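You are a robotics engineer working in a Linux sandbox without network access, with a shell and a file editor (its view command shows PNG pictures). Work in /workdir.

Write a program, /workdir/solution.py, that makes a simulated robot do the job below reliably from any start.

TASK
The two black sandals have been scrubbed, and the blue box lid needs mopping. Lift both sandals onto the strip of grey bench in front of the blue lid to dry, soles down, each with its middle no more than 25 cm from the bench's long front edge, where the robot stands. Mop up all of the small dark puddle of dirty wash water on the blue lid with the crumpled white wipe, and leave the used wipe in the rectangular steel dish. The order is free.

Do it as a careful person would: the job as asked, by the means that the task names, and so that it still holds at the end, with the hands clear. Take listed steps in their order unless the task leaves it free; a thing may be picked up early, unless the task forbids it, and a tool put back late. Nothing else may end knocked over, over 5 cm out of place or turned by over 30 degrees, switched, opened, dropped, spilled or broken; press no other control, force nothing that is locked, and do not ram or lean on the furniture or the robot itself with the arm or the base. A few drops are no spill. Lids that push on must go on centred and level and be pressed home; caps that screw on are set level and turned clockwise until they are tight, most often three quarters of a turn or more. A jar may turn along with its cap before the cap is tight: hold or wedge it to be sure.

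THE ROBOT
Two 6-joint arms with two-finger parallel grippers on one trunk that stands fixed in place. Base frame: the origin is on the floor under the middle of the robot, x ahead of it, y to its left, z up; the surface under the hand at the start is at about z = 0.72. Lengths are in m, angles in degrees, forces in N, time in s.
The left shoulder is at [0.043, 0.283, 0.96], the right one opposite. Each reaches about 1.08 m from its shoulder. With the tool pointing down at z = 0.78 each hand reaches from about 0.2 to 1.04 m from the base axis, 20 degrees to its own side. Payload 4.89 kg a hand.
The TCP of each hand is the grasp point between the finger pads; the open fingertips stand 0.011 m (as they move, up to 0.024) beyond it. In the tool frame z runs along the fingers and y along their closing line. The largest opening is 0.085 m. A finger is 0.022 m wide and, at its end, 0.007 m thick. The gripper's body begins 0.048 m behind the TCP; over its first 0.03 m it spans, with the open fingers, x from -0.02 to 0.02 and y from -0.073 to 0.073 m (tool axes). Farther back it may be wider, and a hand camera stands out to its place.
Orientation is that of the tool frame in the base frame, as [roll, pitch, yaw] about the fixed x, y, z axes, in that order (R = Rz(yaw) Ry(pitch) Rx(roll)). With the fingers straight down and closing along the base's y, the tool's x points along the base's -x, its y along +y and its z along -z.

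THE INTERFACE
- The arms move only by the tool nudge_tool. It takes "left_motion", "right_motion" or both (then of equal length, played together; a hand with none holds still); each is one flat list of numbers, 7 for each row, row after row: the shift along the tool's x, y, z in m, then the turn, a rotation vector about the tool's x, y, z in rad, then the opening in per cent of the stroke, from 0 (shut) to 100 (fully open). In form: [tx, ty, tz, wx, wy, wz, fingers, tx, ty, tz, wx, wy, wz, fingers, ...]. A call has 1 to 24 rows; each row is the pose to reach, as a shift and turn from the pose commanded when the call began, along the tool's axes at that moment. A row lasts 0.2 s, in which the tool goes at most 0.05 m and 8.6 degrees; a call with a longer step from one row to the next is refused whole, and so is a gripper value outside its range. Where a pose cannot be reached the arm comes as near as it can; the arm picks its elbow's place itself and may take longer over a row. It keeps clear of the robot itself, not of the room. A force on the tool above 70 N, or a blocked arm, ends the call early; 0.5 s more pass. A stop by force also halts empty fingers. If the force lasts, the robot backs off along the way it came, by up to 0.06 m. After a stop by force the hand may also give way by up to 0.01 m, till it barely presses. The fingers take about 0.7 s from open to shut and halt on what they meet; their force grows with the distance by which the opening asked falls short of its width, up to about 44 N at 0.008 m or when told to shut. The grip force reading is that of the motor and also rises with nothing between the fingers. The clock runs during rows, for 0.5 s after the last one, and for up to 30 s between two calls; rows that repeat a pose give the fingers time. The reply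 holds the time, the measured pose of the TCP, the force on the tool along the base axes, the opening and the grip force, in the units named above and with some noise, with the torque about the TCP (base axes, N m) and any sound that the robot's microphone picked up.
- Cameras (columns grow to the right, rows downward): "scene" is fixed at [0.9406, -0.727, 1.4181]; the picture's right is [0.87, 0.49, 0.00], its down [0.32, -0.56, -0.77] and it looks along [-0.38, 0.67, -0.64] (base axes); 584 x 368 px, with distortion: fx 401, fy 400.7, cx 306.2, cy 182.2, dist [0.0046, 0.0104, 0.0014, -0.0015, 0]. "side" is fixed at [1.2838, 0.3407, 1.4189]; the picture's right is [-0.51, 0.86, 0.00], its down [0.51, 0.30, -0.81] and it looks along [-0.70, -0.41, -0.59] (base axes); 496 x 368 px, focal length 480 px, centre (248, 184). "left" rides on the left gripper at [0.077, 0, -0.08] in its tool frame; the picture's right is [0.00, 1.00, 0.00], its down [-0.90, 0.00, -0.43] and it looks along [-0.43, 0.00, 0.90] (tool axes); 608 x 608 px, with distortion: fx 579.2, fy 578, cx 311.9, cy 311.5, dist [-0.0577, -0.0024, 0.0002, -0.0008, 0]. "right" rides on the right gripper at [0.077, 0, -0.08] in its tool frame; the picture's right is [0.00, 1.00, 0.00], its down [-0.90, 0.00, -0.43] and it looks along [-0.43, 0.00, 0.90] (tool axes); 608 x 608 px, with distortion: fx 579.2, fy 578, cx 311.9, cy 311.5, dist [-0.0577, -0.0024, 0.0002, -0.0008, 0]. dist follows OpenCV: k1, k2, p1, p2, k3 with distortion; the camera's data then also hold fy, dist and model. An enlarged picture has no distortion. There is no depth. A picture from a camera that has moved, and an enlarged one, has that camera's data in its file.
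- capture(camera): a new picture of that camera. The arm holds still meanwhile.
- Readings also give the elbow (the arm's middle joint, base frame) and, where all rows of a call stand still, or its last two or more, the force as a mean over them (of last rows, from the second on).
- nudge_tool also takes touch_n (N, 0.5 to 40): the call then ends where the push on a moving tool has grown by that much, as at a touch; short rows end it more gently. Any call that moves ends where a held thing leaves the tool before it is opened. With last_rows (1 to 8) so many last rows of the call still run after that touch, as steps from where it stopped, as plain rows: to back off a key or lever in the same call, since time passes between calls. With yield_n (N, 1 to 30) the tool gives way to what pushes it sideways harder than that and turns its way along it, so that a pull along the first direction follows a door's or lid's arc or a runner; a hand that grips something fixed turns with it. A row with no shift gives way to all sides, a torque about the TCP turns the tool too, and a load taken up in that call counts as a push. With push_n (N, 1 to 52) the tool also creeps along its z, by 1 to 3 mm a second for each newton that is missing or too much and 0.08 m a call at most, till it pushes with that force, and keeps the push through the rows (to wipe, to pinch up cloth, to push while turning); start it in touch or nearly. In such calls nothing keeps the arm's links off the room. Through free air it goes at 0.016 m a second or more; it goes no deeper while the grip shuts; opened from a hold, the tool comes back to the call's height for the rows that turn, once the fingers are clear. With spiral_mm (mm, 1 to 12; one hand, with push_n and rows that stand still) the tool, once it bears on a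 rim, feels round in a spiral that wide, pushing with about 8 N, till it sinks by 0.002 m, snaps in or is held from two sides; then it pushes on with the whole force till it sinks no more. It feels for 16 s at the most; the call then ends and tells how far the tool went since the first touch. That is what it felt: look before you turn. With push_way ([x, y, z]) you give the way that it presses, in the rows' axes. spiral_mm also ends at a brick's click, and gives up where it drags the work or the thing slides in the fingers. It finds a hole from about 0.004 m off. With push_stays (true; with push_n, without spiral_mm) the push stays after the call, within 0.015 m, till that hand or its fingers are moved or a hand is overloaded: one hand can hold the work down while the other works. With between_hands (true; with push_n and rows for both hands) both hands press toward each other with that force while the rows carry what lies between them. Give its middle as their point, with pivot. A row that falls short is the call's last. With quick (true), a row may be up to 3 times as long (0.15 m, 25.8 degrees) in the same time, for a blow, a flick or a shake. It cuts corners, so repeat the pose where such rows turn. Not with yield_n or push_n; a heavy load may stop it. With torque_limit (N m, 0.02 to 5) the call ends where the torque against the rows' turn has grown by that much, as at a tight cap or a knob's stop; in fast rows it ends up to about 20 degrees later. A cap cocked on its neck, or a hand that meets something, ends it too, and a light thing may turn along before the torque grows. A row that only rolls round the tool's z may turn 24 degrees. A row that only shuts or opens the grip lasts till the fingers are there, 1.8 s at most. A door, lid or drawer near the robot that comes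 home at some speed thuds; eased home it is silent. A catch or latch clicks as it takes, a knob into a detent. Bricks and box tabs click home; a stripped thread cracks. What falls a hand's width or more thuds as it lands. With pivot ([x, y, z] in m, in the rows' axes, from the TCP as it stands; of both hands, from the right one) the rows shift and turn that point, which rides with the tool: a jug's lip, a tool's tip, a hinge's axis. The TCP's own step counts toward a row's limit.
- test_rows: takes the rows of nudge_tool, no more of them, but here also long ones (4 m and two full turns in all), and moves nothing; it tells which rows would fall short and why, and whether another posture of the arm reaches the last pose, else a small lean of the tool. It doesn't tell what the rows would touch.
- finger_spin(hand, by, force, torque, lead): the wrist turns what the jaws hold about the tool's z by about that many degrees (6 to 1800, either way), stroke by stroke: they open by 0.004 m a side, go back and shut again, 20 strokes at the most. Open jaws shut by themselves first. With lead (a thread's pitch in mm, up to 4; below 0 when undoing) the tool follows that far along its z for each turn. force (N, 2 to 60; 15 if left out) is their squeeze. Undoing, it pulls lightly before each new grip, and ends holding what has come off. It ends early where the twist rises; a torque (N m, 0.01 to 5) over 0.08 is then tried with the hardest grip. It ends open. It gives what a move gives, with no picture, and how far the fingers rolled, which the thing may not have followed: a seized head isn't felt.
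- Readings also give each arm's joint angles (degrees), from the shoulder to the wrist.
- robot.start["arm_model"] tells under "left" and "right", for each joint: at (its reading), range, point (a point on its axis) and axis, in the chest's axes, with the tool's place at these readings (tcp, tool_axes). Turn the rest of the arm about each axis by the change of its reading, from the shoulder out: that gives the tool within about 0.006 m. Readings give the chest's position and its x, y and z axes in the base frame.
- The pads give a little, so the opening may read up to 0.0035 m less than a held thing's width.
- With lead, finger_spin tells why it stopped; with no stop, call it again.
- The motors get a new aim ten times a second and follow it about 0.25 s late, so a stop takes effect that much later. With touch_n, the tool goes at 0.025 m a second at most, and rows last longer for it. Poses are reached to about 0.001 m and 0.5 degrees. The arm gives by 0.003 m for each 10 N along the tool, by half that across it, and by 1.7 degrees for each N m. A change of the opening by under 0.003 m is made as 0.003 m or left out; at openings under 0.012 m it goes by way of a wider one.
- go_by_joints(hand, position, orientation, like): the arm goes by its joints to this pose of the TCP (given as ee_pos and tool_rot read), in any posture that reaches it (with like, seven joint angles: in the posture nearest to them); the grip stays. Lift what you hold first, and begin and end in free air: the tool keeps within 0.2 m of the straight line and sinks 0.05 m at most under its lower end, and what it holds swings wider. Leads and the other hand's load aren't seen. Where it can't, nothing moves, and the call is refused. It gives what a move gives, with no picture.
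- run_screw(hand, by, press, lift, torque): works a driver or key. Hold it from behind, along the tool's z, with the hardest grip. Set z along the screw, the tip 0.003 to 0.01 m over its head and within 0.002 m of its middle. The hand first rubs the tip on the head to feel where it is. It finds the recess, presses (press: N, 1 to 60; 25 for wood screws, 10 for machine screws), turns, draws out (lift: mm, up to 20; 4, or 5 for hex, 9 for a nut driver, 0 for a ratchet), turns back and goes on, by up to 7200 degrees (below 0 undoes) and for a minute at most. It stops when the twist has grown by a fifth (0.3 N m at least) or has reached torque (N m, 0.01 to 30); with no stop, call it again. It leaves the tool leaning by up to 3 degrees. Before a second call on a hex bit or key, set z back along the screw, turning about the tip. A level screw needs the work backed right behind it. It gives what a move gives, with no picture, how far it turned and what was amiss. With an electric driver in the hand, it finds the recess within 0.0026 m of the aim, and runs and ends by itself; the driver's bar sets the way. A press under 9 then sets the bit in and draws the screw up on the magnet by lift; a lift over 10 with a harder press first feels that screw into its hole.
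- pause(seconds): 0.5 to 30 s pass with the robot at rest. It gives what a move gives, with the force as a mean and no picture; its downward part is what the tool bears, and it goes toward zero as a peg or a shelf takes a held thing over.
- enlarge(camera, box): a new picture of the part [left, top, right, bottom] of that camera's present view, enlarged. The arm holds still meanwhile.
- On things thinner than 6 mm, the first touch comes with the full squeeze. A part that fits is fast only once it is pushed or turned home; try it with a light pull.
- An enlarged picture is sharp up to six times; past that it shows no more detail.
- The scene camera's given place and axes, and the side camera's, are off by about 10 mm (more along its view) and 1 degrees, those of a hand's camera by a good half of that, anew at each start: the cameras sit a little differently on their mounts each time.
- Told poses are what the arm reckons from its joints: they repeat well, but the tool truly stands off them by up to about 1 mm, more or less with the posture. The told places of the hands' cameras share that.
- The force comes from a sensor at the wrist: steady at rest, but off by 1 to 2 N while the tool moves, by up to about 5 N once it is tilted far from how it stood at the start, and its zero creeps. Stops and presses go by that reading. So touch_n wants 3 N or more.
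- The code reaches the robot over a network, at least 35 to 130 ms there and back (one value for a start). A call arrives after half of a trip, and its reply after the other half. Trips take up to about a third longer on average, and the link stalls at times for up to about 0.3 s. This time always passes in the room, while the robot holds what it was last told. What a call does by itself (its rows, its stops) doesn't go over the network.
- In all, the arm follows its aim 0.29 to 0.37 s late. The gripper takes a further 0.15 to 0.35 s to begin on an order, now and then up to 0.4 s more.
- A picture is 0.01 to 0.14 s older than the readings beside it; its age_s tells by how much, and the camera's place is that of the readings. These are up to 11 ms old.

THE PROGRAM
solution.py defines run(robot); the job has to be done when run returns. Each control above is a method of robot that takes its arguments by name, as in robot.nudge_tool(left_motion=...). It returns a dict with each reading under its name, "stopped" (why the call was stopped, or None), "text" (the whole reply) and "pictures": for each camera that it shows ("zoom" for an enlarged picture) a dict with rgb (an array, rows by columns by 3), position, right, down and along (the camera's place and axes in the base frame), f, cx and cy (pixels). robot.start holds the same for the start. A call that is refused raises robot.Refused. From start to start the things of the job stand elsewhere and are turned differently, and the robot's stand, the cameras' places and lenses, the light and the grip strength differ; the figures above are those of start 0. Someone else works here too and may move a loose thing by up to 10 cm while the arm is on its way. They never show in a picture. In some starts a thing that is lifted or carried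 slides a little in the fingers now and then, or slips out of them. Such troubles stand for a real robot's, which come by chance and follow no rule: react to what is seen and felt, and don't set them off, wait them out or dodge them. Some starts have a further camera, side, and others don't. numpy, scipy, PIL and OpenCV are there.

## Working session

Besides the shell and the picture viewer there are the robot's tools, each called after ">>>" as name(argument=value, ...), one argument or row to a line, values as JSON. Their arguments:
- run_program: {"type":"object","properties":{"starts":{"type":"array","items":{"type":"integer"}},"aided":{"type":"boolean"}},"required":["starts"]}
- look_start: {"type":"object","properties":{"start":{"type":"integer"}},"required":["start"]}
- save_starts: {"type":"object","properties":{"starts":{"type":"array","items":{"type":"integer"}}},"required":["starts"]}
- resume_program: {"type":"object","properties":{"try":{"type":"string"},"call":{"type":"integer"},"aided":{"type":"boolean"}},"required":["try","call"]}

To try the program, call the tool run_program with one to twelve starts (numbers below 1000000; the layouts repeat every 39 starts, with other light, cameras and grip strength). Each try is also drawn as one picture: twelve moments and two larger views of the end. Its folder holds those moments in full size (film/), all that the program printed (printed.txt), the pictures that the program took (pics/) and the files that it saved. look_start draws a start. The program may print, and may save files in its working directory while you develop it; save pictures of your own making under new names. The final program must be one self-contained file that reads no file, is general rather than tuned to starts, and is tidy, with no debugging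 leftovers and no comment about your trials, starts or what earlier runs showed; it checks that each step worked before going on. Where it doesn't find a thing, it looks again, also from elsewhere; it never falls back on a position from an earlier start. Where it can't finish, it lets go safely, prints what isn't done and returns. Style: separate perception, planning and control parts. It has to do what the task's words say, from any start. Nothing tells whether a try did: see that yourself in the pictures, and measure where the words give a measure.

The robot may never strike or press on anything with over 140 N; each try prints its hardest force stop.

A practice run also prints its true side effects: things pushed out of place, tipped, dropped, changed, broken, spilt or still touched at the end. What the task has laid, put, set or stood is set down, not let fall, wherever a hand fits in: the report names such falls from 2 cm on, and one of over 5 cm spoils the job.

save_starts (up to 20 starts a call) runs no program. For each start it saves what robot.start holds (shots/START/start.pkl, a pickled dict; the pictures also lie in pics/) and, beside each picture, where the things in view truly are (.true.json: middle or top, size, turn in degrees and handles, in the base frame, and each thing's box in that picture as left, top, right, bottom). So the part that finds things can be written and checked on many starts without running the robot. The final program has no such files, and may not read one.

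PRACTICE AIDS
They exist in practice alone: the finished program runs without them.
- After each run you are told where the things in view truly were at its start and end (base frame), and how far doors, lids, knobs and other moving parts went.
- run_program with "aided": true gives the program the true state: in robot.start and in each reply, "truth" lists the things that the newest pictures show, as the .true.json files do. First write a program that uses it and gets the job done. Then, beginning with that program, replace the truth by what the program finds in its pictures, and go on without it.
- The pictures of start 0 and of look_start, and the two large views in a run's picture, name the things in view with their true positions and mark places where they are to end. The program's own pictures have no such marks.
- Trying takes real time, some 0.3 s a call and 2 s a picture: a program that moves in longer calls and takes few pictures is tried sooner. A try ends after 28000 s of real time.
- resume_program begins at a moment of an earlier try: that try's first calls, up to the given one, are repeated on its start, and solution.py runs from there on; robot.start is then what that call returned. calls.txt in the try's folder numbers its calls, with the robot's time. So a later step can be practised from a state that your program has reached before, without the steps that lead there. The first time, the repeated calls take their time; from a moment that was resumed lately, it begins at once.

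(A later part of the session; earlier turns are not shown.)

```bash
cd /workdir && cat src/1b_things.py
```

```text
def find_front_edge(views, lid):
    """The bench's front edge as a flat pose: abreast of the lid's middle, its yaw across the bench."""
    middle = lid.mean(axis=0)
    grid = Grid.around((0.3, middle[1]), (0.2, 0.3), 0.002)
    total, count = np.zeros(grid.shape), np.zeros(grid.shape)
    for view in views:
        image, shown = view.flatten(grid)
        step = ndimage.correlate1d(np.log(image[..., 1] + 10), [-1, -1, -1, 0, 1, 1, 1], axis=0) / 3
        shown = ndimage.binary_erosion(shown, iterations=4)
        total += np.clip(step, -0.2, 0.5) * shown
        count += shown
    steps = total / np.maximum(count, 1)
    along = np.c_[np.zeros(100), np.linspace(-0.28, 0.28, 100), np.zeros(100)]
    lines = list(itertools.product(np.arange(0.12, lid[:, 0].min() - 0.15, 0.002), [middle[1]],
                                   np.arange(-10, 10.1, 0.5)))
    scores = grid.sample(steps, np.array([placed(along, line) for line in lines])).mean(axis=1)
    return np.array(lines[scores.argmax()]) if scores.max() > 0.1 else None


@dataclass
class Bench:
    """The lid's corners and the bench's front edge."""
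    lid: np.ndarray
    front: np.ndarray

    def local(self, points):
        """How far behind the front edge these places lie, and how far left of the lid's middle."""
        offsets = np.asarray(points)[..., :2] - self.front[:2]
        return offsets @ heading(self.front[2])[:2], offsets @ heading(self.front[2] + 90)[:2]

    def covers(self, points, margin=-0.02):
        """Which places lie on the bench or the lid, by this margin. Behind, both end together."""
        depth, left = self.local(points)
        lid_depth, lid_left = self.local(self.lid)
        return ((depth > margin) & (depth < np.sort(lid_depth)[2] - margin)
                & ((left < lid_left.max() - margin) | (depth < lid_depth.min() - 0.06)))


def surface_contrast(view, grid, lid):
    """Log colour of each cell against the bare lid or bench round it, and the cells shown."""
    image, shown = view.flatten(grid)
    colour = np.log(image + 10)
    on_lid = grid.fill(lid)
    border = morph(on_lid, cv2.MORPH_GRADIENT, grid.disc(0.014))
    blue = is_blue(image)
    over_bench = grid.points()[..., 0] < lid[:, 0].max()
    grey = ~blue & (np.ptp(colour, axis=-1) < 0.45) & (image[..., 1] > 60) & over_bench
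    contrasts = []
    for bare in (on_lid & blue & shown, ~on_lid & grey & shown):
        if bare.sum() < 100:
            contrasts.append(np.ones_like(colour))
            continue
        plain = np.median(colour[bare], axis=0)
        contrast = colour - plain
        for limit in (0.25, 0.15):
            weight = (bare & (abs(contrast).max(axis=-1) < limit)).astype(np.float32)
            blur = 0.05 / grid.cell
            drift = cv2.GaussianBlur((colour - plain) * weight[..., None], (0, 0), blur)
            contrast = colour - plain - drift / (cv2.GaussianBlur(weight, (0, 0), blur)[..., None] + 0.02)
        contrasts.append(contrast)
    like_lid = abs(contrasts[0]).max(axis=-1) < abs(contrasts[1]).max(axis=-1)
    return np.where(np.where(border, like_lid, on_lid)[..., None], *contrasts), shown


def covered(contrast, shown, grid):
    """Cells where something lies on the lid or the bench."""
    odd = (abs(contrast.mean(axis=-1)) > 0.2) | (np.ptp(contrast, axis=-1) > 0.25)
    return ndimage.binary_fill_holes(morph(odd & shown, cv2.MORPH_CLOSE, grid.disc(0.008)))


def find_clutter(views, bench):
    """Cells of the workspace that are covered in every view that shows them."""
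    seen, bare = np.zeros((2, *WORKSPACE.shape), bool)
    for view in views:
        contrast, shown = surface_contrast(view, WORKSPACE, bench.lid)
        seen |= shown
        bare |= shown & ~covered(contrast, shown, WORKSPACE)
    clutter = seen & ~bare & bench.covers(WORKSPACE.points(), 0.02)
    return morph(clutter, cv2.MORPH_OPEN, WORKSPACE.disc(0.004))


class SandalShape:
    """A slide sandal: x toward the toe, origin under its middle; left and right differ by a skew."""
    SOLE = np.array([  # x, half width, skew
        [-0.135, 0.0046, -0.001], [-0.132, 0.015, -0.001], [-0.122, 0.029, -0.001],
        [-0.105, 0.0384, -0.001], [-0.08, 0.0412, -0.001], [-0.04, 0.0416, -0.002],
        [0.0, 0.046, -0.003], [0.045, 0.052, -0.0025], [0.08, 0.0494, -0.0004],
        [0.105, 0.041, 0.0013], [0.122, 0.0296, 0.004], [0.132, 0.0137, 0.004], [0.135, 0.003, 0.004]])
    SOLE_TOP = 0.022
    GOOD_FIT = 0.7
    STRAP = np.array([  # x, half width, skew, height
        [-0.0385, 0.0465, -0.0017, 0.0794], [-0.005, 0.0485, -0.0028, 0.0745],
        [0.04, 0.0538, -0.0023, 0.0625], [0.078, 0.0535, -0.0004, 0.051]])

    def __init__(self):
        x = np.interp(np.linspace(0, 12, 37), np.arange(13), self.SOLE[:, 0])
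        half, skew = PchipInterpolator(self.SOLE[:, 0], self.SOLE[:, 1:])(x).T
        parts = [np.vstack([np.c_[x, side * half, np.full(37, z), skew][rows]
                            for side in (1, -1) for z in (0.001, self.SOLE_TOP)])
                 for rows in (slice(0, 16), slice(15, 37))]
        angle = np.linspace(0, np.pi, 25)
        across, rise = np.sign(np.cos(angle)) * abs(np.cos(angle)) ** 0.8, abs(np.sin(angle)) ** 0.8
        arches = [np.c_[np.full(25, at), width * across,
                        self.SOLE_TOP + (height - self.SOLE_TOP) * rise, np.full(25, shift)]
                  for at, width, shift, height in self.STRAP]
        parts += [np.vstack(pair) for pair in zip(arches, arches[1:])]
        self.vertices = np.vstack(parts)
        self.parts = np.split(np.arange(len(self.vertices)), np.cumsum([len(p) for p in parts])[:-1])
        self.outline = np.r_[np.c_[x, half, 0 * x], np.c_[x, -half, 0 * x][::-1]]

    @staticmethod
    def posed(vertices, state):
        """state: x, y, yaw and handedness from -1 to 1."""
        return placed(vertices[:, :3] + state[3] * vertices[:, 3:] * [0, 1, 0], state)

    def silhouette(self, view, state):
        """Model points on the outline that this view shows, with their pixels and outward normals."""
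        pixels = view.project(self.posed(self.vertices, state)).astype(np.float32)
        hulls = []
        for part in self.parts:
            first = part[cv2.convexHull(pixels[part], returnPoints=False)[:, 0]]
            sides = pixels[np.roll(first, -1)] - pixels[first]
            lengths = np.hypot(*sides.T) + 1e-6
            hulls.append((first, lengths, sides[:, ::-1] * [1, -1] / lengths[:, None]))
        samples = []
        for first, lengths, normals in hulls:
            ends = np.r_[0, np.cumsum(lengths)]
            steps = np.arange(0, ends[-1], 6.0)
            side = np.searchsorted(ends, steps, "right") - 1
            share = ((steps - ends[side]) / lengths[side])[:, None]
            a, b = first[side], np.roll(first, -1)[side]
            points = self.vertices[a] * (1 - share) + self.vertices[b] * share
            places = pixels[a] * (1 - share) + pixels[b] * share
            keep = view.shows(places)
            for other, _, outward in hulls:
                if other is not first:
                    keep &= ((places[:, None] - pixels[other]) * outward).sum(-1).max(axis=1) > 0.3
            samples.append(np.c_[points, places, normals[side]][keep])
        samples = np.vstack(samples)
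        return samples[:, :4], samples[:, 4:6], samples[:, 6:]


SANDAL = SandalShape()


def dark_edges(view, pixels, normals, reach):
    """Along each normal: the offset in pixels of the best step from dark to light, and its strength."""
    offsets = np.arange(-reach - 4, reach + 4.1, 0.5)
    light = view.colours(pixels[:, None] + normals[:, None] * offsets[:, None])[..., 1:].mean(axis=-1)
    kernel = np.r_[-np.ones(6), 0, np.ones(6)] / 6
    level = ndimage.correlate1d(light, abs(kernel) / 2, axis=1)
    strength = (ndimage.correlate1d(light, kernel, axis=1) / (level + 25))[:, 8:-8]
    slope = ndimage.gaussian_filter1d(light, 1.5, axis=1, order=1)[:, 8:-8]
    slope[abs(np.arange(slope.shape[1]) - strength.argmax(axis=1)[:, None]) > 4] = -np.inf
    return offsets[8:-8][slope.argmax(axis=1)], strength.max(axis=1)


def fit_sandal(view, guess):
    """The sandal's state fitted to its outline, and the share of outline that the picture bears out."""
    state = np.r_[guess[:3], 0.0]
    scale = view.picture["f"] / np.linalg.norm(view.frame()[0] - [*state[:2], TOP + 0.03])
    for reach in (0.02, 0.012, 0.006, 0.004, 0.003):
        points, pixels, normals = SANDAL.silhouette(view, state)
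        if len(points) < 40:
            return state, 0.0
        offsets, strength = dark_edges(view, pixels, normals, max(3, round(reach * scale)))
        clear = strength > 0.25
        match = points[clear], (pixels + normals * offsets[:, None])[clear], normals[clear] / scale

        def misfit(trial, points, edges, normals, start=state, tolerance=reach / 5):
            gaps = ((view.project(SANDAL.posed(points, trial)) - edges) * normals).sum(axis=1)
            return np.r_[gaps / tolerance, (trial - start)[:3] / [0.05, 0.05, 30], trial[3] / 0.7]

        state = least_squares(misfit, state, x_scale=[0.001, 0.001, 0.5, 0.5], loss="cauchy", args=match).x
    state[3] = np.clip(state[3], -1, 1)
    sharp = np.where(points[:, 2] > 0.01, 1.0, 0.1)       # the sole's lower edge fades into its shadow
    return state, np.average(clear & (abs(offsets) < 0.002 * scale), weights=sharp)


def share_shown(view, outline):
    return view.shows(view.project(outline)).mean()


def find_sandals(view, bench):
    """States of the sandals that this view shows lying sole down on the bench or the lid."""
    grid = view.field()
    image, shown = view.flatten(grid, SANDAL.SOLE_TOP)
    green = image[..., 1]
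    dark = np.clip((0.75 - green / np.percentile(green[shown], 70)) / 0.25, 0, 1) * ~is_blue(image) * shown
    patch = Grid.around((0, 0), 0.17, grid.cell)
    yaws = np.arange(0, 360, 10)
    scores = []
    for yaw in yaws:
        body = patch.fill(placed(SANDAL.outline, (0, 0, yaw)))
        front = body & (patch.points() @ heading(yaw) > SANDAL.STRAP[0, 0])
        rim = body & ~morph(body, cv2.MORPH_ERODE, patch.disc(0.008))
        ring = morph(body, cv2.MORPH_DILATE, patch.disc(0.02)) & ~body
        scores.append(cv2.filter2D(dark, -1, 0.6 * front / front.sum() + 0.4 * rim / rim.sum() - ring / ring.sum()))
    best, best_yaw = np.max(scores, axis=0) * bench.covers(grid.points()), yaws[np.argmax(scores, axis=0)]
    found = []
    for _ in range(4):
        peak = np.unravel_index(best.argmax(), best.shape)
        if best[peak] < 0.3:
            break
        guess = np.r_[grid.place(peak), best_yaw[peak]]
        ahead = heading(guess[2])[:2]
        state, quality = max((fit_sandal(view, guess + [*(shift * ahead), turn])
                              for turn in (0, 180) for shift in (-0.03, 0, 0.03)), key=lambda fit: fit[1])
        if (quality > SANDAL.GOOD_FIT and share_shown(view, placed(SANDAL.outline, state)) > 0.6
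                and all(apart(state, other) > 0.08 for other in found)):
            found.append(state)
            guess = state
        best[grid.fill(placed(SANDAL.outline * 1.4, guess))] = 0
    return found


DISH_HALF = np.array([0.065, 0.045])
DISH_HEIGHT = 0.018


def rectangle(half):
    return np.array([[1, 1, 0], [-1, 1, 0], [-1, -1, 0], [1, -1, 0]]) * [*half, 0]


def edge_field(view, grid):
    """Colourless edges at the rim's height, as complex numbers: twice their angle, a capped strength."""
    image, shown = view.flatten(grid, DISH_HEIGHT)
    light = np.log(image[..., 1] + 10)
    slope = (cv2.Sobel(light, -1, 0, 1) + 1j * cv2.Sobel(light, -1, 1, 0)) / 8
    field = slope ** 2 / (abs(slope) ** 2 + 0.04 ** 2)
    return field * ndimage.binary_erosion(shown) * (np.ptp(np.log(image + 10), axis=-1) < 0.5)


def rim_scores(field, grid, poses):
    """For each flat pose: how well the dish's rim, above all its weakest side, follows outermost edges."""
    along = np.linspace(-0.7, 0.7, 10)
    turn = np.exp(1j * np.radians(poses[:, 2:]))

    def edges(normal, outset):
        line = normal * (1 + 1j * along)
        line = (line.real * DISH_HALF[0] + 1j * line.imag * DISH_HALF[1] + normal * outset) * turn
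        values = grid.sample(field, np.stack([poses[:, :1] + line.real, poses[:, 1:2] + line.imag], -1))
        return (values * np.conj(normal * turn) ** 2).real.mean(axis=1)

    sides = [edges(normal, -0.001) - 0.5 * np.maximum(edges(normal, 0.009), 0) for normal in (1, 1j, -1, -1j)]
    return np.sort(sides, axis=0).T @ [0.4, 0.3, 0.15, 0.15]


def find_dish(view, bench, sandals):
    """The flat pose of the dish and how clearly it shows, or None."""
    grid = view.field()
    field = ndimage.gaussian_filter(edge_field(view, grid), 0.7)
    likely = (ndimage.uniform_filter(abs(field), round(0.15 / grid.cell)) > 0.06) & bench.covers(grid.points())
    for sandal in sandals:
        likely &= ~grid.fill(placed(SANDAL.outline, sandal), 0.035)
    cells = np.argwhere(likely[::2, ::2]) * 2
    if not len(cells):
        return None
    poses = np.array([[x, y, yaw] for x, y in grid.place(cells) for yaw in range(0, 180, 9)])
    rough = poses[np.concatenate([rim_scores(field, grid, part) for part in np.array_split(poses, 12)]).argmax()]
    grid = Grid.around(rough, 0.11, 0.002)
    shifts = np.arange(-0.012, 0.0121, 0.001)
    poses = rough + np.array(list(itertools.product(shifts, shifts, np.arange(-9, 9.1, 1.5))))
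    scores = rim_scores(ndimage.gaussian_filter(edge_field(view, grid), 1.0), grid, poses)
    return (poses[scores.argmax()], scores.max()) if scores.max() > 0.2 else None


def find_wipes(view, bench, outlines):
    """Flat pose, pale area and wholeness of each pale thing of a wipe's size outside these outlines."""
    grid = view.field()
    contrast, shown = surface_contrast(view, grid, bench.lid)
    image, _ = view.flatten(grid)
    usable = shown & bench.covers(grid.points(), 0.01)
    for outline in outlines:
        usable &= ~grid.fill(outline, 0.012)
    pale = (contrast[..., 0] > 0.17) & (np.ptp(np.log(image + 10), axis=-1) < 0.4)
    things = morph(covered(contrast, usable, grid) | (pale & usable), cv2.MORPH_OPEN, grid.disc(0.008))
    found = []
    for thing in itertools.islice(blobs(things), 6):
        area = (thing & pale).sum() * grid.cell ** 2
        if area > 0.002 and thing.sum() * grid.cell ** 2 < 0.035:
            places = grid.place(np.argwhere(thing))
            long_axis = np.linalg.eigh(np.cov(places.T))[1][:, 1]
            whole = shown[ndimage.binary_dilation(thing, iterations=2)].all()
            found.append((np.r_[places.mean(axis=0), bearing(long_axis)], area, whole))
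    return found
```

```bash
cd /workdir && cat src/2_plan.py
```

```text
# ------------------------------------------------------------------------------------------------
# Planning
# ------------------------------------------------------------------------------------------------

OPEN_TIP, SHUT_TIP = 0.011, 0.024       # how far the fingertips stand beyond the TCP
CAMERA_PLACE = np.array([0.077, 0.0, -0.08])
CAMERA_AXIS = np.array([-0.43, 0.0, 0.903])


@dataclass(frozen=True)
class Pose:
    """A pose of the TCP: the hand's camera looks toward yaw, the fingers lean that way by tilt."""
    position: np.ndarray
    yaw: float
    tilt: float = 0.0

    @classmethod
    def at_tip(cls, tip, yaw, tilt=0.0, length=OPEN_TIP):
        return cls(tip - length * cls(tip, yaw, tilt).axes[:, 2], yaw, tilt)

    @classmethod
    def looking_at(cls, target, distance, yaw, tilt):
        offset = cls(UP, yaw, tilt).axes @ (distance * CAMERA_AXIS + CAMERA_PLACE)
        return cls([*target[:2], TOP] - offset, yaw, tilt)

    @property
    def axes(self):
        ahead, tilt = heading(self.yaw), np.radians(self.tilt)
        return np.c_[-ahead * np.cos(tilt) - UP * np.sin(tilt), heading(self.yaw + 90),
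                     ahead * np.sin(tilt) - UP * np.cos(tilt)]

    def shifted(self, offset):
        return Pose(self.position + offset, self.yaw, self.tilt)

    def at_height(self, height):
        return self.shifted(UP * (TOP + height - self.position[2]))

    def toward(self, other, share):
        return Pose(self.position + share * (other.position - self.position),
                    self.yaw + share * (other.yaw - self.yaw), self.tilt + share * (other.tilt - self.tilt))


class Arm:
    """What an arm can reach with its elbow up and its hand pointing down."""
    HAND_LENGTH, WRIST_LINK, SIDE_OFFSET = 0.242, 0.1, 0.127
    SPAN = (0.22, 0.806)
    ROLL_LIMIT = 169

    def __init__(self, side):
        self.side = side
        self.shoulder = np.array([0.06, 0.42 * side, 0.96])
        self.rest = Pose(np.array([0.42, 0.55 * side, TOP + 0.33]), 0.0)

    def posture(self, pose):
        """The bearing of the arm's plane, the span from shoulder to wrist, and the wrist's roll."""
        x, y, z = pose.axes.T
        wrist = pose.position - self.HAND_LENGTH * z - self.shoulder
        offset = np.arcsin(min(1.0, self.SIDE_OFFSET / np.hypot(*wrist[:2])))
        plane = bearing(wrist) + self.side * np.degrees(offset)
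        link = np.cross(z, heading(plane + 90))
        link /= np.linalg.norm(link)
        joint = wrist - self.WRIST_LINK * link
        roll = np.degrees(np.arctan2(-link @ y, -link @ x))
        return plane, np.hypot(joint @ heading(plane), joint[2]), nearest_turn(roll, pose.yaw - plane)

    def wound(self, pose):
        """The same pose with the yaw that lies in the wrist's range."""
        roll = self.posture(pose)[2]
        return Pose(pose.position, pose.yaw + nearest_turn(roll, 0) - roll, pose.tilt)

    def reaches(self, *poses):
        return all(self.SPAN[0] < span < self.SPAN[1] and abs(roll) < self.ROLL_LIMIT
                   for _, span, roll in map(self.posture, poses))

    def drawn_in(self, pose):
        """The pose, moved level toward the shoulder till it is in reach."""
        inward = heading(bearing(self.shoulder - pose.position))
        options = (self.wound(pose.shifted(inward * step)) for step in np.arange(0, 0.2, 0.01))
        return next((option for option in options if self.posture(option)[1] < self.SPAN[1]), pose)

    def view_pose(self, target, distance, yaw):
        """A pose that shows the target from as straight above, and as near this yaw, as reach allows."""
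        turns = itertools.product(range(-180, 181, 15), range(-25, 26, 5))
        for turn, tilt in sorted(turns, key=lambda option: abs(option[0]) / 6 + option[1]):
            pose = self.wound(Pose.looking_at(target, distance, yaw + turn, tilt))
            if self.reaches(pose):
                return pose
        return self.drawn_in(Pose.looking_at(target, distance, bearing(target[:2] - self.shoulder[:2]), 10))


ARMS = {hand: Arm(side) for hand, side in SIDES.items()}


class Room:
    """How much room the things leave at each place of the workspace."""

    def __init__(self, clutter, outlines):
        taken = clutter | np.any([WORKSPACE.fill(outline) for outline in outlines], axis=0)
        self.room = (ndimage.distance_transform_edt(~taken) - ndimage.distance_transform_edt(taken)) * WORKSPACE.cell

    def at(self, points):
        return WORKSPACE.sample(self.room, points)

    def crowding(self, sandals, wanted):
        """For a sandal at each flat pose: 0 with the wanted room all round, about 1 where it touches."""
        body = np.r_[SANDAL.outline[::3], SANDAL.outline[::9] * 0.5]
        lack = np.maximum(1 - self.at([placed(body, sandal) for sandal in sandals]) / wanted, 0) ** 2
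        return 0.5 * lack.max(axis=1) + 2 * lack.mean(axis=1)


STRAP_GRIP = np.array([-0.033, 0.0, 0.033])     # the fingertips astride the strap's rear end
FOOTBED_ENDS = (-0.095, 0.106)
HOVER = 0.07
CARRY_LIFT = 0.03
GOAL_DEPTH = 0.17
STRIP_DEPTHS = (0.08, 0.225)


def on_strip(bench, sandal):
    depth, left = bench.local(sandal)
    return STRIP_DEPTHS[0] < depth < STRIP_DEPTHS[1] and abs(left) < bench.local(bench.lid)[1].max() - 0.03


@dataclass(frozen=True)
class StrapGrasp:
    """A way to hold a sandal. turn: the hand's yaw less the sandal's, a multiple of 180."""
    hand: str
    turn: float
    tilt: float

    def pose(self, sandal, tip=STRAP_GRIP):
        skew = [0.0, -0.002 * sandal[3], 0.0]
        return Pose.at_tip(placed(np.add(tip, skew), sandal), sandal[2] + self.turn, self.tilt)


def plan_grasp(sandal, bench):
    """The most upright grasp that an arm can make well within its reach, or None."""
    if not bench.covers(placed(STRAP_GRIP, sandal), 0.035):
        return None
    options = []
    for (hand, arm), turn, tilt in itertools.product(ARMS.items(), (0, 180), range(-10, 11, 2)):
        pose = arm.wound(StrapGrasp(hand, turn, tilt).pose(sandal))
        if arm.reaches(pose, pose.shifted(UP * HOVER)):
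            _, span, roll = arm.posture(pose)
            cost = abs(tilt) + turn / 30 + 20 * span + abs(roll) / 30
            options.append((cost, StrapGrasp(hand, pose.yaw - sandal[2], tilt)))
    return min(options, key=lambda option: option[0])[1] if options else None


def plan_goal(sandal, grasp, bench, room):
    """A roomy place on the strip before the lid, best with the sandal square to the bench, or None."""
    arm = ARMS[grasp.hand]
    half = bench.local(bench.lid)[1].max() - 0.08
    goals = [np.r_[placed([GOAL_DEPTH, left, 0], bench.front)[:2], yaw, sandal[3]]
             for left in np.arange(-half, half, 0.02)
             for yaw in nearest_turn(bench.front[2], sandal[2], 180) + np.arange(-180, 181, 15)]
    goals = np.array([goal for goal in goals if arm.reaches(grasp.pose(goal))])
    if not len(goals):
        return None
    costs = (10 * room.crowding(goals, 0.02) + 2 * room.crowding(goals, 0.07)
             + 3 * abs(bench.local(goals)[1] - 0.11 * arm.side)
             + 0.5 * abs(np.sin(np.radians(goals[:, 2] - bench.front[2]))) + abs(goals[:, 2] - sandal[2]) / 200)
    goal = goals[costs.argmin()]
    return goal if room.crowding([goal], 0.02)[0] < 0.5 else None


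def plan_route(sandal, goal, grasp, bench, room):
    """The sandal's states on a way to the goal that keeps over the bench and clear of things, or None."""
    aside = np.r_[heading(bearing(goal - sandal) + 90), 0.0]
    routes = []
    for share, offset, turned in itertools.product((0.2, 0.4, 0.6, 0.8), np.arange(-0.2, 0.21, 0.04), (0, 0.5, 1)):
        via = sandal + (goal - sandal) * [share, share, turned, 0] + offset * aside
        route = np.r_[np.linspace(sandal, via, 10), np.linspace(via, goal, 10)[1:]]
        steps = np.linalg.norm(np.diff(route, axis=0) * [1, 1, 0.002, 0], axis=1)
        if bench.covers(via, 0.05):
            routes.append((steps @ (1 + 20 * room.crowding(route[1:], 0.04)), route))
    for _, route in sorted(routes, key=lambda option: option[0]):
        if ARMS[grasp.hand].reaches(*(grasp.pose(state).shifted(UP * CARRY_LIFT) for state in route)):
            return route[[0, 9, 18]]
    return None


def towed(sandal, end, shift):
    """The state of a sandal that trails after a point of its footbed which is drawn along."""
    state = sandal.copy()
    point = placed([end, 0, 0], sandal)[:2]
    for _ in range(10):
        point = point + shift[:2] / 10
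        state[2] = nearest_turn(bearing((point - state[:2]) * np.sign(end)), state[2])
        state[:2] = point - end * heading(state[2])[:2]
    return state


def plan_tow(sandal, bench, room):
    """Hand, pose on the footbed and shift that draw a sandal to where it can be grasped, or None."""
    options = []
    for (hand, arm), end in itertools.product(ARMS.items(), FOOTBED_ENDS):
        tip = placed([end, 0, SANDAL.SOLE_TOP], sandal)
        outward = bearing(tip - arm.shoulder)
        presses = (Pose.at_tip(tip, outward, tilt, SHUT_TIP) for tilt in range(0, 31, 5))
        press = next((pose for pose in presses if arm.reaches(pose, pose.shifted(UP * HOVER))), None)
        if press is None or not bench.covers(tip, 0.02):
            continue
        for swing, length in itertools.product(range(-60, 61, 15), (0.06, 0.09, 0.12, 0.15)):
            shift = -length * heading(outward + swing)
            if (tip[:2] - sandal[:2]) @ shift[:2] < -0.2 * abs(end) * length:
                continue
            outcomes = [sandal + [*shift, 0], towed(sandal, end, shift)]
            passed = np.concatenate([np.linspace(sandal, state, 5)[1:] for state in outcomes])
            cost = 20 * room.crowding(passed, 0.04).mean() + 10 * length + press.tilt / 20 + abs(swing) / 100
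            for state in outcomes:
                grasp = plan_grasp(state, bench)
                cost += 3 if grasp is None else abs(grasp.tilt) / 10
            options.append((cost, hand, press, shift))
    return min(options, key=lambda option: option[0])[1:] if options else None
```

```bash
cd /workdir && cat src/3a_hand.py src/3b_scene.py src/3c_sandals.py src/9_run.py; cat dev/build.sh dev/hook.py
```

```text
# ------------------------------------------------------------------------------------------------
# Control
# ------------------------------------------------------------------------------------------------

FREE_HEIGHT = 0.135     # a TCP this high over the bench has its fingers above all things
ROW_TURN = 7.0


class Trouble(Exception):
    """A step did not work out."""


class Hand:
    """One arm with its gripper and camera."""

    def __init__(self, robot, name):
        self.robot, self.name, self.arm = robot, name, ARMS[name]
        self.reply = robot.start
        self.opening = 100.0
        self.mount = np.zeros(6)

    def reading(self, what):
        return np.asarray(self.reply[f"{self.name}_{what}"])

    @property
    def width(self):
        return float(self.reading("gripper_width"))

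    @property
    def axes(self):
        return Rotation.from_euler("xyz", self.reading("tool_rot"), degrees=True).as_matrix()

    @property
    def pose(self):
        _, y, z = self.axes.T
        yaw = bearing(y) - 90
        tilt = np.degrees(np.arctan2(z @ heading(yaw), -z[2]))
        return self.arm.wound(Pose(self.reading("ee_pos"), yaw, tilt))

    def send(self, rows, **options):
        """Play rows of shift and turn; False where the robot stopped them."""
        motion = [float(value) for row in rows for value in (*row, self.opening)]
        self.reply = self.robot.nudge_tool(**{f"{self.name}_motion": motion}, **options)
        return not self.reply["stopped"]

    def follow(self, *path, step=0.045, **options):
        """Go through the poses in straight lines; False where the robot stopped on the way."""
        for _ in range(12):
            start, axes = self.pose, self.axes
            poses = []
            for begin, end in zip((start, *path), path):
                count = math.ceil(max(np.linalg.norm(end.position - begin.position) / step,
                                      (abs(end.yaw - begin.yaw) + abs(end.tilt - begin.tilt)) / ROW_TURN, 1))
                poses += [begin.toward(end, (index + 1) / count) for index in range(count)]
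            rows = [np.r_[(pose.position - start.position) @ axes,
                          Rotation.from_matrix(axes.T @ pose.axes).as_rotvec()] for pose in poses[:24]]
            lead = math.ceil(np.degrees(np.linalg.norm(rows[0][3:])) / (ROW_TURN + 1)) - 1
            rows = [rows[0] * (index + 1) / (lead + 1) for index in range(lead)] + rows
            if not self.send(rows[:24], **options):
                return False
            path = poses[24 - max(lead, 0):]
            if not path:
                return True
        return False

    def fly(self, goal, height=FREE_HEIGHT):
        """Go to a pose by way of the free air over the things."""
        goal = self.arm.wound(goal)
        rises = [self.arm.drawn_in(pose.at_height(height)) for pose in (self.pose, goal)
                 if pose.position[2] < TOP + height - 0.002]
        if not self.follow(*rises, goal):
            raise Trouble(f"the {self.name} hand was stopped on its way")

    def check_at(self, goal, tolerance=0.006):
        if np.linalg.norm(self.pose.position - goal.position) > tolerance:
            self.follow(self.arm.wound(goal))
        if np.linalg.norm(self.pose.position - goal.position) > tolerance:
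            raise Trouble(f"the {self.name} hand did not reach its aim")

    def grip(self, opening, **options):
        self.opening = opening
        for _ in range(3):
            if self.send(np.zeros((2, 6)), **options):
                return

    def capture(self):
        return View(self.robot.capture(camera=self.name)["pictures"][self.name], self.mount)

    def rest(self):
        if np.linalg.norm(self.pose.position - self.arm.rest.position) > 0.05:
            self.fly(self.arm.rest)


class Scene:
    """What the hands' cameras have shown of the bench, kept up to date by looking again."""
    SURVEY = {"left": [(0.42, 0.42), (0.42, 0.1), (0.8, 0.4), (0.85, 0.08)],
              "right": [(0.42, -0.2), (0.48, -0.48), (0.8, -0.45), (0.86, -0.15)]}
    CALIBRATION = [  # aim beside the puddle, distance, yaw of the left hand, tilt
        ((0, 0), 0.45, -150, -25), ((0, 0), 0.24, -150, -10), ((0, 0), 0.26, -90, 10),
        ((0.04, 0.04), 0.26, -30, -20), ((-0.03, -0.03), 0.28, 30, 5), ((0, 0), 0.4, 30, -5)]

    def __init__(self, robot):
        self.hands = {name: Hand(robot, name) for name in SIDES}
        self.bench = self.clutter = self.puddle = self.dish = self.wipe = None
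        self.sandals = []
        self.surveys = 0

    def take(self, name):
        """The hand of this name, with the other one out of its way."""
        for hand in self.hands.values():
            if hand.name != name:
                hand.rest()
        return self.hands[name]

    def nearest_hand(self, place):
        return self.take(min(ARMS, key=lambda name: apart(ARMS[name].shoulder, place)))

    def look(self, hand, target, distance, yaw):
        hand.fly(hand.arm.view_pose(np.asarray(target), distance, yaw))
        return hand.capture()

    def survey(self):
        """Look over the whole bench, each time from other sides, and find all things anew."""
        views = []
        swing = (0, 50, -50)[self.surveys % 3]
        self.surveys += 1
        for name, targets in self.SURVEY.items():
            hand = self.take(name)
            views += [self.look(hand, target, 0.55, swing - hand.arm.side * 120 * (target[0] > 0.7))
                      for target in targets]
        self.find_bench(views)
        self.puddle = self.puddle if self.puddle is not None else find_puddle(views, self.bench.lid)
        for name in reversed(SIDES):
            if self.puddle is not None and not self.hands[name].mount.any():
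                self.calibrate(self.take(name))
        self.find_bench(views)
        self.find_things(views)

    def find_bench(self, views):
        lid = find_lid(views)
        front = None if lid is None else find_front_edge(views, lid)
        if front is not None:
            self.bench = Bench(lid, front)
        if self.bench is None:
            raise Trouble("the blue lid and the bench's front edge were not found")

    def calibrate(self, hand):
        """Learn how the hand's camera sits on its mount from views of the puddle."""
        views = []
        for aside, distance, yaw, tilt in self.CALIBRATION:
            pose = Pose.looking_at(self.puddle + aside, distance, yaw * hand.arm.side, tilt)
            hand.fly(hand.arm.drawn_in(pose))
            views.append(hand.capture())
        mount = fit_mount(views, self.puddle)
        if mount is not None:
            hand.mount[:] = mount

    def find_things(self, views):
        self.sandals = []
        self.clutter = find_clutter(views, self.bench)
        for view in views:
            self.note_sandals(find_sandals(view, self.bench))
        dishes = [dish for view in views if (dish := find_dish(view, self.bench, self.sandals))]
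        self.dish = max(dishes, key=lambda dish: dish[1])[0] if dishes else None
        wipes = [wipe for view in views for wipe in find_wipes(view, self.bench, self.outlines() + [self.bench.lid])]
        self.wipe = max(wipes, key=lambda wipe: wipe[1])[0] if wipes else None

    def note_sandals(self, seen):
        for sandal in seen:
            self.sandals = [known for known in self.sandals if apart(known, sandal) > 0.085] + [sandal]
            self.clutter &= ~WORKSPACE.fill(placed(SANDAL.outline, sandal), 0.03)

    def outlines(self, but=None):
        """The outlines of the sandals and the dish."""
        outlines = [placed(SANDAL.outline, sandal) for sandal in self.sandals if sandal is not but]
        return outlines + ([] if self.dish is None else [placed(rectangle(DISH_HALF), self.dish)])

    def room_for(self, sandal):
        puddle = [] if self.puddle is None else [placed(rectangle((0.025, 0.025)), [*self.puddle, 0])]
        return Room(self.clutter, self.outlines(but=sandal) + puddle)

    def inspect_sandal(self, guess):
        """Look from above for the sandal last known at this state; its state now, or None."""
        self.sandals = [known for known in self.sandals if known is not guess]
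        others = list(self.sandals)
        for distance, turn in ((0.42, 0), (0.55, 90), (0.45, 180), (0.55, -90)):
            hand = self.nearest_hand(guess)
            view = self.look(hand, guess, distance, nearest_turn(guess[2], hand.pose.yaw, 180) + turn)
            seen = find_sandals(view, self.bench)
            seen = [sandal for sandal in seen if all(apart(sandal, other) > 0.03 for other in others)]
            if seen:
                guess = min(seen, key=lambda sandal: apart(sandal, guess))
                if share_shown(view, placed(SANDAL.outline, guess)) > 0.9:
                    self.note_sandals([guess])
                    return guess
        return None


STRAP_WIDTHS = (0.045, 0.079)


def dry_sandals(scene):
    """Bring both sandals onto the strip; True once both have been seen lying there."""
    for _ in range(10):
        try:
            waiting = [sandal for sandal in scene.sandals if not on_strip(scene.bench, sandal)]
            if waiting:
                advance_sandal(scene, min(waiting, key=lambda sandal: sandal[0]))
            elif len(scene.sandals) < 2:
                scene.survey()
            else:
                return True
        except Trouble as trouble:
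            print(f"Trying again: {trouble}.")
    return sum(on_strip(scene.bench, sandal) for sandal in scene.sandals) >= 2


def advance_sandal(scene, guess):
    """Lift a sandal onto the strip, or first draw it into reach, and see where it then lies."""
    sandal = scene.inspect_sandal(guess)
    if sandal is None or on_strip(scene.bench, sandal):
        return
    room = scene.room_for(sandal)
    grasp = plan_grasp(sandal, scene.bench)
    expected = tow_sandal(scene, sandal, room) if grasp is None else lift_sandal(scene, sandal, grasp, room)
    sandal[:] = expected
    scene.inspect_sandal(sandal)


def confirm_sandal(hand, sandal):
    """A last look before the hand goes down."""
    state, quality = fit_sandal(hand.capture(), sandal)
    if quality < SANDAL.GOOD_FIT or apart(state, sandal) > 0.012 or abs(state[2] - sandal[2]) > 6:
        raise Trouble("the sandal is no longer where it was seen")
    return state


def tow_sandal(scene, sandal, room):
    """Draw a sandal nearer with the fingertips on its footbed; where it should lie afterwards."""
    plan = plan_tow(sandal, scene.bench, room)
    if plan is None:
        raise Trouble("a sandal lies out of reach")
    name, press, shift = plan
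    hand = scene.take(name)
    hand.fly(press.shifted(UP * HOVER))
    hand.check_at(press.shifted(UP * HOVER))
    confirm_sandal(hand, sandal)
    hand.grip(0)
    hand.follow(press.shifted(-UP * 0.008), step=0.01, touch_n=4)
    on_footbed = abs(hand.pose.position[2] - press.position[2]) < 0.007
    if on_footbed:
        hand.follow(hand.pose.shifted(shift), step=0.012, push_n=5, push_way=list(-UP @ hand.axes))
    hand.follow(hand.pose.shifted(UP * HOVER))
    hand.grip(100)
    return sandal + [*shift, 0] if on_footbed else sandal


def lift_sandal(scene, sandal, grasp, room):
    """Carry a sandal to the strip, low over the bench; where it should lie afterwards."""
    goal = plan_goal(sandal, grasp, scene.bench, room)
    route = None if goal is None else plan_route(sandal, goal, grasp, scene.bench, room)
    if route is None:
        raise Trouble("there is no free way to the strip")
    hand = scene.take(grasp.hand)
    hover = grasp.pose(sandal).shifted(UP * HOVER)
    hand.fly(hover)
    hand.check_at(hover)
    confirm_sandal(hand, sandal)
    hand.follow(hover.shifted(-UP * 0.03))
    hand.follow(grasp.pose(sandal), step=0.01, touch_n=35)
    if hand.pose.position[2] > grasp.pose(sandal).position[2] + 0.014:
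        hand.follow(hover)
        raise Trouble("the fingers did not get round the strap")
    hand.grip(0)
    for leg, (state, step) in enumerate(zip(route, (0.01, 0.025, 0.025))):
        if not holds_sandal(hand) or not hand.follow(grasp.pose(state).shifted(UP * CARRY_LIFT), step=step):
            break
    pose = hand.pose
    state = np.r_[0, 0, pose.yaw - grasp.turn, sandal[3]]
    state[:2] = (pose.position - grasp.pose(state).position)[:2]
    if holds_sandal(hand):
        set_down_sandal(hand, state, grasp)
    else:
        print("The sandal slipped out of the fingers.")
        hand.grip(100)
    return state


def holds_sandal(hand):
    return STRAP_WIDTHS[0] < hand.width < STRAP_WIDTHS[1]


def set_down_sandal(hand, state, grasp):
    """The strap is wider than the open jaws, so they slide off it down and toward the heel."""
    hand.follow(grasp.pose(state).shifted(UP * 0.002), step=0.008, touch_n=20)
    hand.grip(100)
    upright = StrapGrasp(grasp.hand, grasp.turn, 0.0)
    if not hand.arm.reaches(upright.pose(state)):
        upright = grasp
    hand.follow(upright.pose(state), upright.pose(state, (-0.058, 0, 0.008)), upright.pose(state, (-0.074, 0, 0.008)),
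                step=0.006, touch_n=35)
    hand.follow(hand.pose.shifted(UP * 0.1), step=0.025)


def run(robot):
    scene = Scene(robot)
    scene.survey()
    print(dry_sandals(scene))
    for hand in scene.hands.values():
        hand.rest()
#!/bin/sh
# usage: dev/build.sh [extra files appended after the sources]
cat src/*.py "$@" > solution.py && python3 -c "import ast;ast.parse(open('solution.py').read())" && wc -l solution.py


# ---- development hook (not part of the final program) ----
import builtins, pickle, time, traceback
np.set_printoptions(precision=4, suppress=True, linewidth=200)
_log = open("log.txt", "w"); _S = {"clock": 0, "truth": {}, "views": [], "last": None}
def L(*a): builtins.print("%6.1f" % _S["clock"], *a, file=_log, flush=True)
def print(*a): L("PRINT", *a); builtins.print(*a)
class _Robot:
    def __init__(s, r): s.r = r; s.start = r.start; s.Refused = r.Refused; s.n = 0
    def __getattr__(s, name):
        def call(**k):
            r = getattr(s.r, name)(**k); s.n += 1
            _S["clock"] = r.get("clock", _S["clock"]); _S["last"] = r
            for t in r.get("truth") or []: _S["truth"][t["name"]] = t
            if name == "capture":
                import sys
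                f = sys._getframe(); tags = []
                while f: tags.append(f.f_code.co_name); f = f.f_back
                pic = dict(r["pictures"][k["camera"]]); pic["rgb"] = cv2.imencode(".png", pic["rgb"])[1]
                _S["views"].append(("/".join(tags[2:5]), k["camera"], pic, r.get("truth") or []))
            if name == "nudge_tool":
                h = "left" if "left_motion" in k else "right"
                o = {a: b for a, b in k.items() if "motion" not in a and a != "push_way"}
                if r["stopped"] or r[h + "_ee_pos"][2] < .80:
                    L("   #%d" % s.n, h, r[h + "_ee_pos"], "F", r[h + "_wrist_force"], "w", r[h + "_gripper_width"], r[h + "_finger_force"], o or "", (r["stopped"] or "")[:110])
            return r
        return call
def _brief(v):
    if isinstance(v, (tuple, list)): return [_brief(x) for x in v]
    return v
def _err(state, names):
    ts = [_S["truth"][n] for n in names if n in _S["truth"]]
    if state is None or not ts: return ""
    t = min(ts, key=lambda t: apart(t["centre"], state))
    return "ERR %s dyaw %.1f tilt %s z %s" % (np.round((state[:2] - t["centre"][:2]) * 1e3, 1), nearest_turn(state[2] - t.get("yaw", 0), 0, 360 if len(names) > 1 else 180), t.get("tilt"), t["centre"][2])
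_SN = ["black left sandal", "black right sandal"]
def _wrap(owner, name, names=None):
    f = owner[name] if isinstance(owner, dict) else getattr(owner, name)
    def g(*a, **k):
        t = time.process_time(); v = f(*a, **k)
        L(name, str(_brief(v)).replace("\n", "").replace("array", ""), _err(v, names) if names else "", "cpu %.1f" % (time.process_time() - t))
        return v
    owner.__setitem__(name, g) if isinstance(owner, dict) else setattr(owner, name, g)
for _n in ("fit_mount", "plan_goal", "plan_route", "plan_tow", "tow_sandal", "lift_sandal"): _wrap(globals(), _n)
_wrap(globals(), "confirm_sandal", _SN); _wrap(Scene, "inspect_sandal", _SN)
_ft = Scene.find_things
def _find_things(s, views):
    _ft(s, views); _S["scene"] = s
    L("things", s.bench.front, s.puddle, [_err(x, _SN) for x in s.sandals], "dish", _err(s.dish, ["steel dish for used swabs"]), "wipe", s.wipe, _err(s.wipe, ["white wipe"]))
Scene.find_things = _find_things
_run = run
def run(robot):
    try: _run(_Robot(robot))
    except Exception: L(traceback.format_exc()); builtins.print('CRASH', traceback.format_exc()[-200:])
    finally:
        s = _S.get("scene")
        pickle.dump((_S["views"], s and {h: s.hands[h].mount for h in SIDES}, s and (s.bench.lid, s.bench.front, s.clutter), _S.get("extra")), open("views2.pkl", "wb")); L("end")
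```

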